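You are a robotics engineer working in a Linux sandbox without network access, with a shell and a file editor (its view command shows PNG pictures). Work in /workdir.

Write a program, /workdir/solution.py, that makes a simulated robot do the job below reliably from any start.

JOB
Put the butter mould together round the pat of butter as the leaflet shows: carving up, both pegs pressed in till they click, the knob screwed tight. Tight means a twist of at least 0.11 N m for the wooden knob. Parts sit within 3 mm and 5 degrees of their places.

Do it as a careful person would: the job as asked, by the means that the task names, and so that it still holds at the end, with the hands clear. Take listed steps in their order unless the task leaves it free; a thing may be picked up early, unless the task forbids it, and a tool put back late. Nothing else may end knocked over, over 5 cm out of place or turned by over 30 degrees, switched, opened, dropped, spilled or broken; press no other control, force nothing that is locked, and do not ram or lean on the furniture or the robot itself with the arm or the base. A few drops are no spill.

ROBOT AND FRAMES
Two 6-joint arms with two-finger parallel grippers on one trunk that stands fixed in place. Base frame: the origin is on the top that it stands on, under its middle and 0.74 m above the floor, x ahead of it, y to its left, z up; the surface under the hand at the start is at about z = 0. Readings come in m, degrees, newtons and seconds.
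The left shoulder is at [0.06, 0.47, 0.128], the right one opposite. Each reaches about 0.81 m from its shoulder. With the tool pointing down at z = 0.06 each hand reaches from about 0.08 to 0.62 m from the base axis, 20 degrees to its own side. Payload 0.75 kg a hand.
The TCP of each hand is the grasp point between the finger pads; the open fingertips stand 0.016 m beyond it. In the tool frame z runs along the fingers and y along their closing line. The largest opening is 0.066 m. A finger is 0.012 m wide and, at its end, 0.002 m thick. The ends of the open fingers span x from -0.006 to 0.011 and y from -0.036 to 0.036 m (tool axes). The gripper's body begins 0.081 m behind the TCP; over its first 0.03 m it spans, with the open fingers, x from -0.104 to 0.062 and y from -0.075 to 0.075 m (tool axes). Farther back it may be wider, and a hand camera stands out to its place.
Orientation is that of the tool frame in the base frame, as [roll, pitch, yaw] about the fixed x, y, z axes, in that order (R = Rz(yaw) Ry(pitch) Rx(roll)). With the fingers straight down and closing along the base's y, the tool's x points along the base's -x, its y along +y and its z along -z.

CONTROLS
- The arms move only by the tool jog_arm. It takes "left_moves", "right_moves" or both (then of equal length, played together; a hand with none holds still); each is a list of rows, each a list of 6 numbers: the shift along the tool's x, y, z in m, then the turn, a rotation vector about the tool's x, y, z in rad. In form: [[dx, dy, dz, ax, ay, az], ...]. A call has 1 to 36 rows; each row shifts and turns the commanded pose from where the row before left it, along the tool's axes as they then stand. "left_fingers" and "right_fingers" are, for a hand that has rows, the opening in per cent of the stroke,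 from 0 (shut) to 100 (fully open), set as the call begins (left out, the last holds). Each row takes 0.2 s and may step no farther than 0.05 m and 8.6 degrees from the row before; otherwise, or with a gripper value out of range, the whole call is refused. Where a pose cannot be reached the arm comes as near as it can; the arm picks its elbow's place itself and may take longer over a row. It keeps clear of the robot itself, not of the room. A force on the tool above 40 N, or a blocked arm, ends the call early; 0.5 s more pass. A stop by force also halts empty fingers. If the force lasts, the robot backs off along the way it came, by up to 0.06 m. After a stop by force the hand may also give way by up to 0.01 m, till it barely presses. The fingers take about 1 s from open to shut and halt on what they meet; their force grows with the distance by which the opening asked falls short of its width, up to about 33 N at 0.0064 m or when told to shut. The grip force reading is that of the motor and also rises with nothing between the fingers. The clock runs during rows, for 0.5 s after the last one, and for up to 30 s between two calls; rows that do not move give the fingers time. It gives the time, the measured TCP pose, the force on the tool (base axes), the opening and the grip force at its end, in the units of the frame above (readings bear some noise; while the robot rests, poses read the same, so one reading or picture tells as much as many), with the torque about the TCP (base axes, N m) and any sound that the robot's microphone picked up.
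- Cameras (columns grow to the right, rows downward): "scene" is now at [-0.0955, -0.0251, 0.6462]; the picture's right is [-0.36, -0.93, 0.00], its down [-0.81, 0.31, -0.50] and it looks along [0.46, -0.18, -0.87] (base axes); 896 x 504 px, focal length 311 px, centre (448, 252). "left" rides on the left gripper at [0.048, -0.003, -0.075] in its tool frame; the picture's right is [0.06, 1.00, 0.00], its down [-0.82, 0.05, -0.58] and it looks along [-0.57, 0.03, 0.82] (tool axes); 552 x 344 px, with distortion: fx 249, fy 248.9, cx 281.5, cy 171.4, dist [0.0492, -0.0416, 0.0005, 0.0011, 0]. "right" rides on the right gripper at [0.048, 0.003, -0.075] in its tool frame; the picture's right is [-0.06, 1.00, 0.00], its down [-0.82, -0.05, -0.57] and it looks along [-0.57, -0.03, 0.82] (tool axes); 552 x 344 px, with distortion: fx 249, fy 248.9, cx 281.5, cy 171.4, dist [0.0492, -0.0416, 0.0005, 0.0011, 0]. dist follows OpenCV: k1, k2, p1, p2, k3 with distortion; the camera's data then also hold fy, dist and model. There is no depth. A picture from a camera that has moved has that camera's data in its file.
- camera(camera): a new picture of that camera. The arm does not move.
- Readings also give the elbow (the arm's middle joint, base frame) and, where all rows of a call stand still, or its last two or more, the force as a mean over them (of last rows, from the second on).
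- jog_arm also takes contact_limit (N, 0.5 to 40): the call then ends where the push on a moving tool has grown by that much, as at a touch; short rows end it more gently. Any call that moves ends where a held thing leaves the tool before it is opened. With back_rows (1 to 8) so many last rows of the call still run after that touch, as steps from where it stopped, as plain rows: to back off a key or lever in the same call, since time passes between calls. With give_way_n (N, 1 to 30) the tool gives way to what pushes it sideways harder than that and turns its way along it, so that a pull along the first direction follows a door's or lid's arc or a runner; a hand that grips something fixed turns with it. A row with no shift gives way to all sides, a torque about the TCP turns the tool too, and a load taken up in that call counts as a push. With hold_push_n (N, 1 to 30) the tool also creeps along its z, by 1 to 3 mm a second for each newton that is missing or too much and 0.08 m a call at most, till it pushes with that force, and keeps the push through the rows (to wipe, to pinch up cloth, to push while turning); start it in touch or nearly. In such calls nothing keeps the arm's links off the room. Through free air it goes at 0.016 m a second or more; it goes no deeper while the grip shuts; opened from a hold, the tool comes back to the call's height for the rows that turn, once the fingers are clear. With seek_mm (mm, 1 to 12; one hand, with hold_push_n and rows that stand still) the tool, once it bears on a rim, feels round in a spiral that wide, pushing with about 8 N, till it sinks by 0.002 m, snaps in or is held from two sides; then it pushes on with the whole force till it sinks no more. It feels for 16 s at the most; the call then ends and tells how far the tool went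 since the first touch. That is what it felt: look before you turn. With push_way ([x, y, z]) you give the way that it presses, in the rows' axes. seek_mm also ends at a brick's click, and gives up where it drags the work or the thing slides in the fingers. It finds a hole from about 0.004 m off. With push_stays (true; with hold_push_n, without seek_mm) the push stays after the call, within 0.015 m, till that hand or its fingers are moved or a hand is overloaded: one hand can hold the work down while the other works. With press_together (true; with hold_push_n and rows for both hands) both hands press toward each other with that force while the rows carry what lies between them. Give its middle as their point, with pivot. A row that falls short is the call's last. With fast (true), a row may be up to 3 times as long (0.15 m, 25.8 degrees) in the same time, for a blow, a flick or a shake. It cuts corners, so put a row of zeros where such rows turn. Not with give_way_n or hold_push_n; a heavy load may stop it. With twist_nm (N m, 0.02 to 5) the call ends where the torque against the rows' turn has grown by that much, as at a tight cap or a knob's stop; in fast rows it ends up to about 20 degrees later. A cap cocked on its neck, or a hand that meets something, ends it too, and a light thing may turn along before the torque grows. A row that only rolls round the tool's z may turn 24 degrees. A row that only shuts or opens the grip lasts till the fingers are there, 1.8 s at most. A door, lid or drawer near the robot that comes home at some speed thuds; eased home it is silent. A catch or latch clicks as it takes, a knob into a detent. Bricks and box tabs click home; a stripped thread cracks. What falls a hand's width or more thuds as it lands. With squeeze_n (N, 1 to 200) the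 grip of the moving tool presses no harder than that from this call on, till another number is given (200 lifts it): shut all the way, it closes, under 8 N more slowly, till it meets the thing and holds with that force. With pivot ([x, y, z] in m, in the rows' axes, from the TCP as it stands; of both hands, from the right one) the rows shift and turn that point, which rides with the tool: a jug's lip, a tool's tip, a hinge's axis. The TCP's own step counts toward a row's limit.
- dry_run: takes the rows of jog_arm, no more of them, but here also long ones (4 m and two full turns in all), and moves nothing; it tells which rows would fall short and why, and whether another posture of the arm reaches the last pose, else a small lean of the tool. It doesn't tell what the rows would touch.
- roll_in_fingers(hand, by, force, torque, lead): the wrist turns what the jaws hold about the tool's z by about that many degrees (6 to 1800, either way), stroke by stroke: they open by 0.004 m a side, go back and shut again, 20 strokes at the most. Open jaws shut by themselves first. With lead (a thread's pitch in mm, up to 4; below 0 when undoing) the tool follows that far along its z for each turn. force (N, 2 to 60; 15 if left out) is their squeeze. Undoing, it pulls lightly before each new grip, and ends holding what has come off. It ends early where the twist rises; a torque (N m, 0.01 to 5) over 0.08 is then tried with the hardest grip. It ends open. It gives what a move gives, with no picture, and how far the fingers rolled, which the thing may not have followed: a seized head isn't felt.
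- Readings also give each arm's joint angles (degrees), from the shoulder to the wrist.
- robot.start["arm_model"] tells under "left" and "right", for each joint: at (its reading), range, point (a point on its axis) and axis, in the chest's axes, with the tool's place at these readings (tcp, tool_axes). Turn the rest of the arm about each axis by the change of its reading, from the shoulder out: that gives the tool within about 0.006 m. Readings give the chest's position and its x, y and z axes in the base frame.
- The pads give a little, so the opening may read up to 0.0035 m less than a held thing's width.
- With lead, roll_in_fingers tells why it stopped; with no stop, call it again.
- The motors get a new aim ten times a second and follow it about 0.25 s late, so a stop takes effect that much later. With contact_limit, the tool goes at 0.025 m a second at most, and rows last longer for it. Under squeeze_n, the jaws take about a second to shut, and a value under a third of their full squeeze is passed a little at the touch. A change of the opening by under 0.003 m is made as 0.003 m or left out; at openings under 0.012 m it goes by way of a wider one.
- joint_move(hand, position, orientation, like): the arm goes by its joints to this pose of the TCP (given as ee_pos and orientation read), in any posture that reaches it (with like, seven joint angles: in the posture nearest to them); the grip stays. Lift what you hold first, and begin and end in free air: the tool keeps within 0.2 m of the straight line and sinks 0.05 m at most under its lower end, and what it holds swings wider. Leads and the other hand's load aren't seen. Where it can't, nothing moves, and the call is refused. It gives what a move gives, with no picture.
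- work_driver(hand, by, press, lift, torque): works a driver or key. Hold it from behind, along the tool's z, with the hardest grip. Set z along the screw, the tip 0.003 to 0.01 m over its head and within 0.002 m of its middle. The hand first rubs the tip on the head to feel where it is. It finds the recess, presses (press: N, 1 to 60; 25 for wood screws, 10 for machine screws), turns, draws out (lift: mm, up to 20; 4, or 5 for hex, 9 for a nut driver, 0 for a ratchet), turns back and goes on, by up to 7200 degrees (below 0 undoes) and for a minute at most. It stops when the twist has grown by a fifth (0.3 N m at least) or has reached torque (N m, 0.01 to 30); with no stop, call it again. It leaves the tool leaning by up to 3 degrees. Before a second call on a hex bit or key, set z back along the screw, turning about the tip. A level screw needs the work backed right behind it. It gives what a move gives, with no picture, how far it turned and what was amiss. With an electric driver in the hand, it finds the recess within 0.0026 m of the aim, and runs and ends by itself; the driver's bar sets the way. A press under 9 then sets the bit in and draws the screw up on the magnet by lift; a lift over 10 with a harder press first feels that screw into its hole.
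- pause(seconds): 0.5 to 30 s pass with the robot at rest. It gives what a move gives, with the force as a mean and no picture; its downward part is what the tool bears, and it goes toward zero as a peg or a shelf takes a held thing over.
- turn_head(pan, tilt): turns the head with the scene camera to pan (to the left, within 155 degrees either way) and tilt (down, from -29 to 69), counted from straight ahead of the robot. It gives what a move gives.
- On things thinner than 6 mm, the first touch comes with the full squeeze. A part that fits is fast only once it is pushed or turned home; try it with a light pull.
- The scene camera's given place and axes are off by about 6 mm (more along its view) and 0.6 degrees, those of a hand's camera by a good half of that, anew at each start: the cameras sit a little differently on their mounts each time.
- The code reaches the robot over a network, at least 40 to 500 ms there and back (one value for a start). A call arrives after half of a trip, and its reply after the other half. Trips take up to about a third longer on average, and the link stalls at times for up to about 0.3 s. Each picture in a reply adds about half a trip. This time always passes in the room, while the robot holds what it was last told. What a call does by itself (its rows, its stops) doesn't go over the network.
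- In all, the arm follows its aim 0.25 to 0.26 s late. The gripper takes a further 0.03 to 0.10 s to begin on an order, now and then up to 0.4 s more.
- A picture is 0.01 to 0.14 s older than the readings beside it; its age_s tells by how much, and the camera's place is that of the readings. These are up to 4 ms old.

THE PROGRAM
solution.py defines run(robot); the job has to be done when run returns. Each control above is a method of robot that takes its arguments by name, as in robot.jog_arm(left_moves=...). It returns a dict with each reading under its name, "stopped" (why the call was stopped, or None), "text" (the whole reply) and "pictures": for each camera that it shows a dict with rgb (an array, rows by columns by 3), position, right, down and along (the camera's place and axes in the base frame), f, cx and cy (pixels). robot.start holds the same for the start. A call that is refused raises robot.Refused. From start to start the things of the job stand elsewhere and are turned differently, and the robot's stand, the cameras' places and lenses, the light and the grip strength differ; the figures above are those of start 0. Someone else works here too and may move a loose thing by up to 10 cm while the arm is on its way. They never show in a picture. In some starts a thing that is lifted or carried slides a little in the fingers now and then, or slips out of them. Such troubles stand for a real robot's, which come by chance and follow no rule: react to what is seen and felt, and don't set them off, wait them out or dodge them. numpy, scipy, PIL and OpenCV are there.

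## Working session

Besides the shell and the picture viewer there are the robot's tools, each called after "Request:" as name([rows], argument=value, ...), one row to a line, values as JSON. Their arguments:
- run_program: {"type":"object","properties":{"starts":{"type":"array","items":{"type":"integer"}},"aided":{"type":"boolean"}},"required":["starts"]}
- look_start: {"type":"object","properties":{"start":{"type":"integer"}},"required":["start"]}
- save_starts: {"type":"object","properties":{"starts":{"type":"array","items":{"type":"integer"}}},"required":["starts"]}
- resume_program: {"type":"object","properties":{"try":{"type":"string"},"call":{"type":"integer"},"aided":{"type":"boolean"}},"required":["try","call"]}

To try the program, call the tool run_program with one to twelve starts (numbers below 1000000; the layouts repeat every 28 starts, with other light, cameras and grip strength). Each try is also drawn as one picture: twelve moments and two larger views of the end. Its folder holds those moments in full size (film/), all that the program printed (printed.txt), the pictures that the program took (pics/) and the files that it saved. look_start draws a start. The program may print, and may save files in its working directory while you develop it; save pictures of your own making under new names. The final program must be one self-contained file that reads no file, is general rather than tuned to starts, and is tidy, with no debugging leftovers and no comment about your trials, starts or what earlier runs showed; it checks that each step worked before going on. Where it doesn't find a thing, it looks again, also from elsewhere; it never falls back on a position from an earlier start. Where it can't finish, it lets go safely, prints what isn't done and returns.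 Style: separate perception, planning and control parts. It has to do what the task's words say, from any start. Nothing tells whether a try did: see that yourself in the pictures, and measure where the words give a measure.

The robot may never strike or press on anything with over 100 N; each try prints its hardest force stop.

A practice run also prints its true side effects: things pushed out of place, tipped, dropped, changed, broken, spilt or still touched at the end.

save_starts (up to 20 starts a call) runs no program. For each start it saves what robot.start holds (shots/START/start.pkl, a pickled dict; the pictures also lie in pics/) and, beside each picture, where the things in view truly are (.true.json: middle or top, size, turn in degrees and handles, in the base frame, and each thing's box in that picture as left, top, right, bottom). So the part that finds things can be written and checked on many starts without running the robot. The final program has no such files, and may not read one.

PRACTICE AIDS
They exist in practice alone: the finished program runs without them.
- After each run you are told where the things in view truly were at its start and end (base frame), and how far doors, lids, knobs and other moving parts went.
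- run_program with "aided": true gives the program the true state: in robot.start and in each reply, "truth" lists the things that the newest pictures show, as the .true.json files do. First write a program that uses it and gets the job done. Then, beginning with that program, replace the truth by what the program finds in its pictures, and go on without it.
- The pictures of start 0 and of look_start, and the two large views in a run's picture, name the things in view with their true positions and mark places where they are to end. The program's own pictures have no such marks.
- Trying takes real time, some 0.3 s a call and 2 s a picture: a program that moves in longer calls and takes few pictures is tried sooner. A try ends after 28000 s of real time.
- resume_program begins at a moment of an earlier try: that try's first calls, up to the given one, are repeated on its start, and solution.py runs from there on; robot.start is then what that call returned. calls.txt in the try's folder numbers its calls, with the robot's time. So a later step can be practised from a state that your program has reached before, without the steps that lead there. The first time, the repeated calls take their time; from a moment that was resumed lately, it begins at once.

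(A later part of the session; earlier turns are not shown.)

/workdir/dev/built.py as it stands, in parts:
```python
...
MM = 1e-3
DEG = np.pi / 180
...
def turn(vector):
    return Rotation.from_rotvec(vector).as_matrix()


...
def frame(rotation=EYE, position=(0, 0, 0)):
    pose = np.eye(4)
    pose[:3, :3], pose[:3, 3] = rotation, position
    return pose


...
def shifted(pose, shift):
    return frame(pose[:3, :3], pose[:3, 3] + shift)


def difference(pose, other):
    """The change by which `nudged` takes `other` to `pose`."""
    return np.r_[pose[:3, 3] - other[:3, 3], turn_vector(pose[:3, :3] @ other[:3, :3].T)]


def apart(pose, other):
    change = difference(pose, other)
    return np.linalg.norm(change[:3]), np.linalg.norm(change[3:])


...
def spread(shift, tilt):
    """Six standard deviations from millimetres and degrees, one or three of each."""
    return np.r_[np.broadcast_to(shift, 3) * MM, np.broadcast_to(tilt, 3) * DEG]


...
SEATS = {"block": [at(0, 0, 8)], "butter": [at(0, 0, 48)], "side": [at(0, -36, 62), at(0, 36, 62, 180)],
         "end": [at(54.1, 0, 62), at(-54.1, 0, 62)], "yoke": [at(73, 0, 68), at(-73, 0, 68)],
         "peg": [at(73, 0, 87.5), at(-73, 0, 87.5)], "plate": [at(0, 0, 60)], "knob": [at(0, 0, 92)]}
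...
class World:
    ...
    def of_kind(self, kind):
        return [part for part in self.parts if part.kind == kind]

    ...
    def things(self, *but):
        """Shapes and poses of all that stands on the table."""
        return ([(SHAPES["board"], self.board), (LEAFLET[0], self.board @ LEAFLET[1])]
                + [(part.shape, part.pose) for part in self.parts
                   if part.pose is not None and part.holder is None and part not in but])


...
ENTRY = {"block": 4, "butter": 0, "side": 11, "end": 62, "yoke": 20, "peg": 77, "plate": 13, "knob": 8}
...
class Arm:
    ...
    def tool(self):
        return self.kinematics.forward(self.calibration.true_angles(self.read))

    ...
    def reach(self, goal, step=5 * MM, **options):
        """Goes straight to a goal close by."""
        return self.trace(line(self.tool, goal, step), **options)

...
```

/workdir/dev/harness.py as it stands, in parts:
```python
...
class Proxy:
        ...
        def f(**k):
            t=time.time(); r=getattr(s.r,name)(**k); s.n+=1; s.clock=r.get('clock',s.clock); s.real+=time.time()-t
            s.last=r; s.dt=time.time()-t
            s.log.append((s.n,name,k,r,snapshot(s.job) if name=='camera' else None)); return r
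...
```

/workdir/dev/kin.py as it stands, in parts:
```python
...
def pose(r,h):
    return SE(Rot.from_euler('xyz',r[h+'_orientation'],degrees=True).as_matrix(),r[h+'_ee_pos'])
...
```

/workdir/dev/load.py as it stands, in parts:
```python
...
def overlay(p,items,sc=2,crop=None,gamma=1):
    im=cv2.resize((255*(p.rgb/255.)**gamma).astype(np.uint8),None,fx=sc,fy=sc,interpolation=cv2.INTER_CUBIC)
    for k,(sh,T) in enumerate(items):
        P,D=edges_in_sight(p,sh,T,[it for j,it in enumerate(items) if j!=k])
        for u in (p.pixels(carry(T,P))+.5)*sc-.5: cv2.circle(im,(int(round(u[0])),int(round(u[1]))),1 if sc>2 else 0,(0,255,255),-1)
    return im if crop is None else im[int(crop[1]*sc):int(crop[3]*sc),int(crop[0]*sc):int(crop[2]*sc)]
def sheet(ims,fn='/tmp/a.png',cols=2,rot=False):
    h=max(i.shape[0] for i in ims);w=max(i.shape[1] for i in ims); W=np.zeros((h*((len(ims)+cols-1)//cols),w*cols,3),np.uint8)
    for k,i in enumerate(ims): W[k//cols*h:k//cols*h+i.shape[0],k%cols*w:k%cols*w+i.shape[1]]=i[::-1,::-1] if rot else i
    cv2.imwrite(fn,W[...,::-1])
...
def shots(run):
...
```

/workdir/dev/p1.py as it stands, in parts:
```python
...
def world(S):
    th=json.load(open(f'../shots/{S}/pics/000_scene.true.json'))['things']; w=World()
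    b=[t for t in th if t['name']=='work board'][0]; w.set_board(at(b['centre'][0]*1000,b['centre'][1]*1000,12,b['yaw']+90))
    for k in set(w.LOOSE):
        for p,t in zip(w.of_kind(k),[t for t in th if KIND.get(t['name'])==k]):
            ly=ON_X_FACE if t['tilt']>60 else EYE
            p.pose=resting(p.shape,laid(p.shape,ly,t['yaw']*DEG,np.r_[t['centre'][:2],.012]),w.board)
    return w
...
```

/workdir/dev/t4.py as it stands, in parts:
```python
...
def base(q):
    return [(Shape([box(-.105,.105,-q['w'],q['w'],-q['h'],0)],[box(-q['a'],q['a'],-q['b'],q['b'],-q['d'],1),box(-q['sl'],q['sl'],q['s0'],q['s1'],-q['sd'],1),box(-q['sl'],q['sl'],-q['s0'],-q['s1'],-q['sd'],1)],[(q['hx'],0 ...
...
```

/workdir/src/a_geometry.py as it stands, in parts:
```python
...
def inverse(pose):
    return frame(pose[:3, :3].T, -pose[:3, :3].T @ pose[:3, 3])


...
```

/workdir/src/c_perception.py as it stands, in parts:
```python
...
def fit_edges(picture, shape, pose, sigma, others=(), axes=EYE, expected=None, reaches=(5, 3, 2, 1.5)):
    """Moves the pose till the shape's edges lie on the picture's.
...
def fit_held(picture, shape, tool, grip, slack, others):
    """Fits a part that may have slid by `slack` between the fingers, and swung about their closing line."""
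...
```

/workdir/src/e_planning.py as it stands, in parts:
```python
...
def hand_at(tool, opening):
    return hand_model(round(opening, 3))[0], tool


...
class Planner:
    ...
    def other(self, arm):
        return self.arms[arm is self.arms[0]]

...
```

View /tmp/a.png

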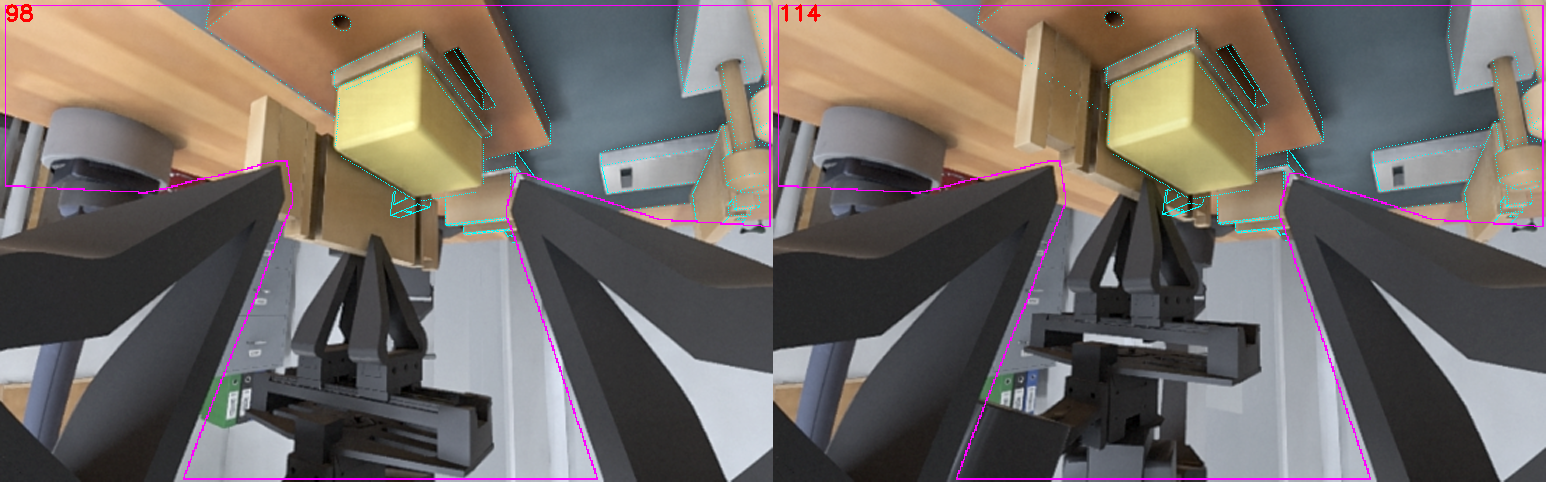

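```bash
cd /workdir/dev; cat > peck.py <<'E'
from built import *
import io,contextlib
S=spread(1,1)
def quiet(f,*a):
    with contextlib.redirect_stdout(io.StringIO()): return f(*a)
def pecks(job,a,place,n,rad,tilt=(0,0,0),push=6):
    rng=np.random.default_rng(2); entry=ENTRY[a.part.kind]*MM; R=job.world.base.pose[:3,:3]; foot=np.array([0,0,a.part.shape.bounds[0,2],1]); out=[]
    goal,off=quiet(job.sight_seat,a,place); a.reach(shifted(goal,Z*(entry+3*MM)))
    for k in range(n):
        if k%3==0: goal,off=quiet(job.sight_seat,a,place)
        f0=(goal@a.grip@foot)[:3]; g=frame(position=f0)@frame(turn(R@np.array(tilt)*DEG))@frame(position=-f0)@goal
        g=shifted(g,R@np.r_[rng.uniform(-rad,rad,2),0]*MM)
        a.reach(shifted(g,Z*(entry+3*MM)),3*MM); up=R.T@((a.tool@a.grip@foot)[:3]-f0)*1000
        a.reach(shifted(g,Z*(entry-push*MM)),2*MM); e=R.T@((a.tool@a.grip@foot)[:3]-f0)*1000
        print(f'{k} aim {R.T@((g@a.grip@foot)[:3]-f0)[:3]*1000} up {up[:2]} down {e[:2]} h {e[2]-entry*1000:.1f} yaw {difference(a.tool,goal)[5]/DEG:.2f}', 'IN' if e[2]-entry*1000<-2.5 else '')
        a.reach(shifted(a.tool,Z*(entry+2*MM-e[2]*MM)),3*MM)
E
cat > exp.py <<'E'
from built import *
import built,harness,time,pickle
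from harness import save
from peck import *
RESUME=('021_start28','side2held')
def main(job):
    a=job.arms[1]; place=min(SEATS['side'],key=lambda s:apart(job.world.base.pose@s,a.tool@a.grip)[0])
    pecks(job,a,place,30,1.3)
E
```

```text
(no output)
```

Request:
resume_program(try="021_start28", call=97)

```text
start 28: the program ran to its end; ended at 412 s after 102 calls; force stops 0; side effects: mould side0 is still touched; picture: runs/022_start28/film.png
truly, at the start (base frame, m): butter mould base middle [0.315, -0.06, 0.022], turned -90.0 degrees; carved print block middle [0.235, 0.264, 0.018], turned 169.0 degrees; butter pat middle [0.385, 0.116, 0.034], turned 1.0 degrees; grooved side board middle [0.423, -0.295, 0.052], turned -90.0 degrees; grooved side board middle [0.487, -0.295, 0.052], turned -90.0 degrees; end board middle [0.295, -0.221, 0.043], turned -90.0 degrees; end board middle [0.295, -0.269, 0.043], turned -90.0 degrees; clamp yoke middle [0.19, -0.256, 0.023], turned 128.0 degrees; clamp yoke middle [0.272, -0.431, 0.029], turned 172.0 degrees; press plate middle [0.48, 0.14, 0.022], turned -90.0 degrees; locking peg middle [0.465, -0.032, 0.06], turned -90.0 degrees; locking peg middle [0.465, -0.088, 0.06], turned -90.0 degrees; wooden knob middle [0.401, 0.306, 0.028], turned -9.0 degrees; work board middle [0.38, -0.06, 0.024], turned -90.0 degrees; butter mould leaflet middle [0.645, 0.21, 0.133], turned -90.0 degrees
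truly, at the end (base frame, m): butter mould base middle [0.316, -0.058, 0.022], turned -90.0 degrees; carved print block middle [0.316, -0.059, 0.034], turned -90.0 degrees; butter pat middle [0.316, -0.057, 0.06], turned -91.0 degrees; grooved side board middle [0.28, -0.056, 0.068], turned -91.0 degrees; grooved side board middle [0.487, -0.295, 0.052], turned -90.0 degrees; end board middle [0.295, -0.221, 0.043], turned -90.0 degrees; end board middle [0.295, -0.269, 0.043], turned -90.0 degrees; clamp yoke middle [0.19, -0.256, 0.023], turned 128.0 degrees; clamp yoke middle [0.272, -0.431, 0.029], turned 172.0 degrees; press plate middle [0.48, 0.14, 0.022], turned -90.0 degrees; locking peg middle [0.465, -0.032, 0.06], turned -90.0 degrees; locking peg middle [0.465, -0.088, 0.06], turned -90.0 degrees; wooden knob middle [0.401, 0.306, 0.028], turned -9.0 degrees; work board middle [0.38, -0.06, 0.024], turned -90.0 degrees; butter mould leaflet middle [0.645, 0.21, 0.133], turned -90.0 degrees
0 aim [-0.62 -0.52  0.  ] up [-1.   -0.37] down [-1.24  0.89] h -8.3 yaw -0.03 IN
1 aim [ 0.82 -1.06  0.  ] up [ 0.02 -0.47] down [ 2.24 -1.78] h -0.4 yaw 0.12 
2 aim [0.26 0.59 0.  ] up [-0.49  0.26] down [ 0.71 -0.69] h -1.2 yaw 0.21 
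3 aim [-0.81 -1.16  0.  ] up [-0.36 -1.4 ] down [ 0.62 -1.57] h -0.7 yaw 0.03 
4 aim [-0.59  0.41  0.  ] up [0.   0.79] down [-0.44  0.86] h -7.0 yaw 0.10 IN
5 aim [ 0.16 -0.91  0.  ] up [-0.12  0.22] down [ 1.72 -0.76] h -0.7 yaw 0.24 
6 aim [-0.18  0.44  0.  ] up [0.3  1.52] down [-0.8   0.33] h -5.0 yaw 0.06 IN
7 aim [-0.2   0.35  0.  ] up [-1.42 -0.05] down [-0.48  0.26] h -8.3 yaw 0.14 IN
8 aim [1.22 0.48 0.  ] up [-0.08  0.54] down [ 0.71 -0.55] h -1.2 yaw 0.17 
9 aim [-0.28 -0.81  0.  ] up [0.03 0.22] down [ 0.85 -0.23] h -1.3 yaw 0.02 
10 aim [-0.4   0.03  0.  ] up [ 0.45 -0.36] down [-0.2   0.58] h -7.4 yaw -0.00 IN
11 aim [1.02 0.72 0.  ] up [0.17 0.54] down [ 0.87 -0.23] h -1.0 yaw -0.07 
12 aim [-0.47  1.1   0.  ] up [0.67 2.27] down [-0.41  1.21] h -7.2 yaw -0.05 IN
13 aim [-0.08  0.5   0.  ] up [-0.5   2.55] down [0.12 1.33] h -1.3 yaw 0.18 
14 aim [-1.02 -1.03  0.  ] up [-1.47  0.59] down [0.29 0.11] h -1.9 yaw 0.07 
15 aim [-0.78  1.    0.  ] up [-1.17  2.68] down [-0.98  2.24] h -7.3 yaw 0.06 IN
16 aim [0.47 0.91 0.  ] up [0.3  2.75] down [0.07 1.74] h -1.4 yaw 0.19 
17 aim [ 0.38 -0.24  0.  ] up [0.   2.83] down [0.95 1.29] h -1.5 yaw 0.27 
18 aim [0.04 0.24 0.  ] up [0.41 2.81] down [2.75 0.99] h -0.8 yaw 0.32 
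19 aim [ 0.94 -0.16  0.  ] up [1.03 2.36] down [3.84 0.94] h -0.8 yaw 0.23 
20 aim [1.02 0.3  0.  ] up [1.9 2.2] down [2.95 1.14] h -1.1 yaw 0.33 
21 aim [ 0.86 -0.01  0.  ] up [2.15 2.36] down [4.37 0.91] h -0.8 yaw 0.36 
22 aim [ 0.5  -0.42  0.  ] up [0.57 0.96] down [ 2.71 -0.21] h -0.8 yaw 0.15 
23 aim [ 0.06 -0.74  0.  ] up [0.81 1.17] down [ 2.62 -0.21] h -1.0 yaw 0.14 
24 aim [-1.04 -1.2   0.  ] up [0.54 0.53] down [ 1.8 -0.5] h -0.8 yaw -0.05 
25 aim [ 0.53 -0.11  0.  ] up [0.11 0.79] down [ 2.5  -0.17] h -1.0 yaw -0.04 
26 aim [1.03 0.87 0.  ] up [0.59 3.05] down [3.33 1.41] h -0.5 yaw 0.15 
27 aim [-0.3   1.23  0.  ] up [2.16 1.9 ] down [2.93 1.03] h -1.0 yaw 0.10 
28 aim [0.24 0.69 0.  ] up [0.61 2.06] down [3.23 0.44] h -1.3 yaw 0.11 
29 aim [-0.24 -0.79  0.  ] up [1.22 0.21] down [ 2.21 -0.42] h -1.1 yaw -0.08 
[ck end call 199 t=412 real 94 robot 91]
```

```bash
cd /workdir/dev; cat > k2.py <<'E'
exec(open('load.py').read())
D=shots('022'); ims=[]
for n,(p,w,job) in D.items():
    a=job.planner.other(w); W=job.world; base=W.base; tool=a.tool; hand=[hand_at(tool,a.opening)]; part=a.part
    place=min(SEATS['side'],key=lambda s:apart(base.pose@s,a.tool@a.grip)[0])
    f=fit_edges(p,base.shape,base.pose,spread([5,5,3],[1,1,2]),W.things(base)+hand+[(part.shape,tool@a.grip)])
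    p.pose=base.pose@inverse(f.pose)@p.pose
    g=fit_held(p,part.shape,tool,a.grip,2*MM,W.things()+hand)
    print(n,round(f.quality,2),round(g.quality,2),difference(inverse(base.pose)@g.pose,place)/S,difference(inverse(tool)@g.pose,a.grip)/S,(inverse(base.pose)@p.pose)[:3,3]*1000)
    if len(ims)==0 or n==max(D): ims.append(overlay(p,[(base.shape,base.pose),(part.shape,g.pose),(SHAPES['butter'],W.of_kind('butter')[0].pose),(SHAPES['block'],W.of_kind('block')[0].pose)],4,(130,0,420,190),.8))
sheet(ims,cols=1,rot=True)
E
python k2.py
```

```text
98 0.69 0.82 [-3.24  1.19 35.13  1.13  0.47 -0.26] [0.05 0.2  0.21 0.05 0.07 0.01] [ 176.09 -102.9   131.36]
100 0.77 0.83 [-0.79  0.97 11.16  0.4   0.4  -0.05] [ 0.09 -0.39 -0.1  -0.38  0.17 -0.02] [ 176.43 -103.71  130.86]
110 0.78 0.85 [ 0.82 -1.03 11.52  0.06  0.29  0.3 ] [ 0.07 -0.17  0.07 -0.44  0.54 -0.07] [ 176.44 -103.23  131.05]
120 0.77 0.83 [ 0.51  0.17 10.59 -0.68  0.24 -0.  ] [ 0.36  0.36 -0.19  0.49  0.56  0.12] [ 176.23 -103.04  131.85]
130 0.76 0.83 [ 1.62 -0.95 11.41  0.09  0.24  0.2 ] [-0.12 -0.14 -0.16 -0.46  0.7  -0.02] [ 176.19 -102.97  131.85]
140 0.76 0.82 [ 0.61  0.19 11.07 -0.39 -0.09  0.01] [ 0.22  0.46 -0.31  0.12  0.28 -0.08] [ 176.1  -102.75  132.01]
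150 0.74 0.82 [-0.25  0.74 10.5  -0.05 -0.24  0.01] [ 0.43 -0.    0.1  -0.03  0.24  0.07] [ 175.86 -102.59  132.3 ]
160 0.74 0.84 [ 0.82  2.13 12.24 -0.41 -0.28  0.35] [ 0.01 -0.27 -0.36 -0.    0.46 -0.19] [ 175.67 -102.42  132.34]
170 0.77 0.83 [ 2.55  2.68 10.87 -0.41 -0.96  0.32] [ 0.12  0.19 -0.    0.23 -0.1  -0.11] [ 175.48 -102.05  132.74]
180 0.71 0.84 [ 2.15  1.12 11.86 -0.05 -1.1   0.15] [ 0.33  0.03  0.02 -0.16 -0.06 -0.  ] [ 175.36 -102.01  132.63]
190 0.75 0.84 [ 2.83  2.5  11.14 -0.38 -0.23  0.04] [ 0.16  0.55 -0.04  0.14  0.68  0.09] [ 175.11 -101.68  132.82]
```

View /tmp/a.png

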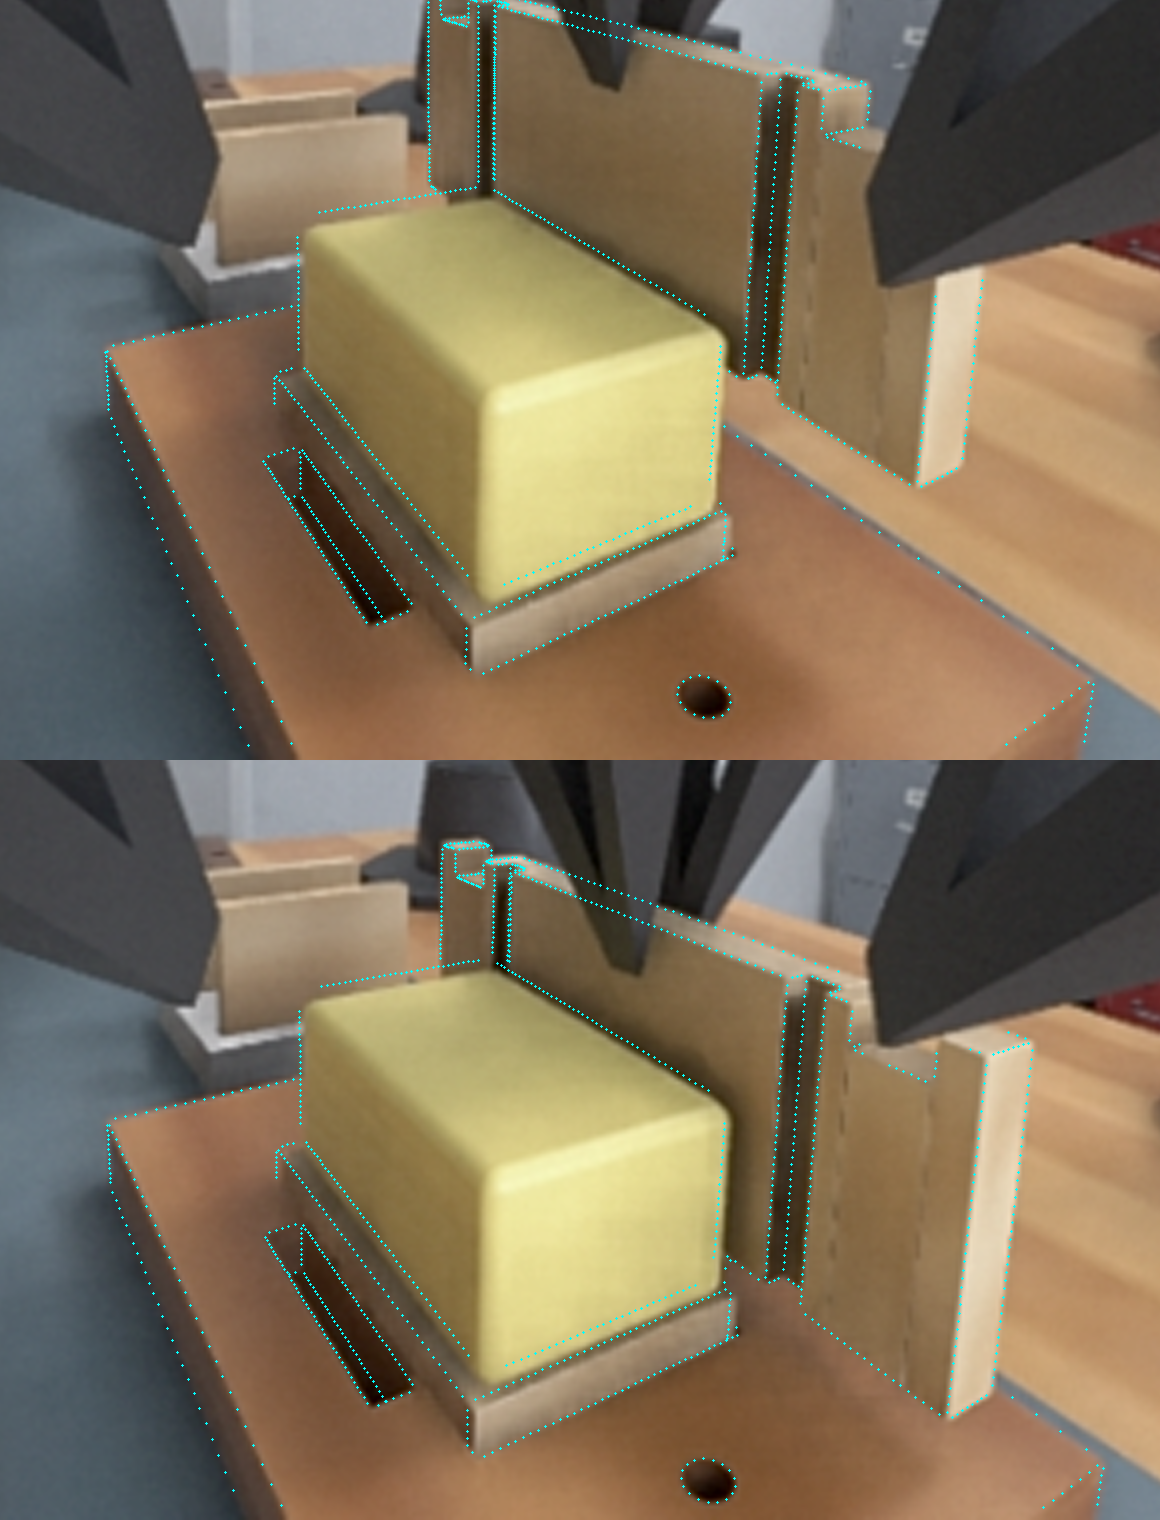

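```bash
cd /workdir; wc -l src/*.py dev/*.py; ls runs
```

```text
   180 src/a_geometry.py
   211 src/b_models.py
   328 src/c_perception.py
   114 src/d_world.py
   317 src/e_planning.py
   123 src/f_arm.py
   173 src/g_job.py
    48 dev/bot.py
     6 dev/build.py
  1446 dev/built.py
    20 dev/c1.py
    10 dev/c2.py
     8 dev/exp.py
    69 dev/f1.py
    40 dev/harness.py
    31 dev/head.py
    14 dev/j1.py
     4 dev/j2.py
     9 dev/j3.py
     7 dev/k1.py
    11 dev/k2.py
    43 dev/kin.py
    35 dev/load.py
    12 dev/mont.py
    25 dev/p1.py
    14 dev/p2.py
    12 dev/p3.py
    16 dev/peck.py
    17 dev/s1.py
    17 dev/s2.py
    14 dev/show.py
    18 dev/t1.py
    15 dev/t2.py
    18 dev/t3.py
    41 dev/t4.py
    26 dev/t5.py
    36 dev/t6.py
    12 dev/t7.py
     8 dev/v1.py
    10 dev/v2.py
    16 dev/v3.py
     7 dev/v4.py
   178 dev/vis0.py
  3759 total
002_start1
004_start0
005_start0
006_start1
007_start1
008_start1
009_start28
010_start30
010_start37
010_start38
010_start39
010_start41
010_start43
010_start45
010_start46
010_start48
010_start50
010_start51
010_start52
011_start28
012_start28
013_start28
014_start28
015_start28
016_start28
017_start28
018_start28
019_start28
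020_start28
021_start28
022_start28
```

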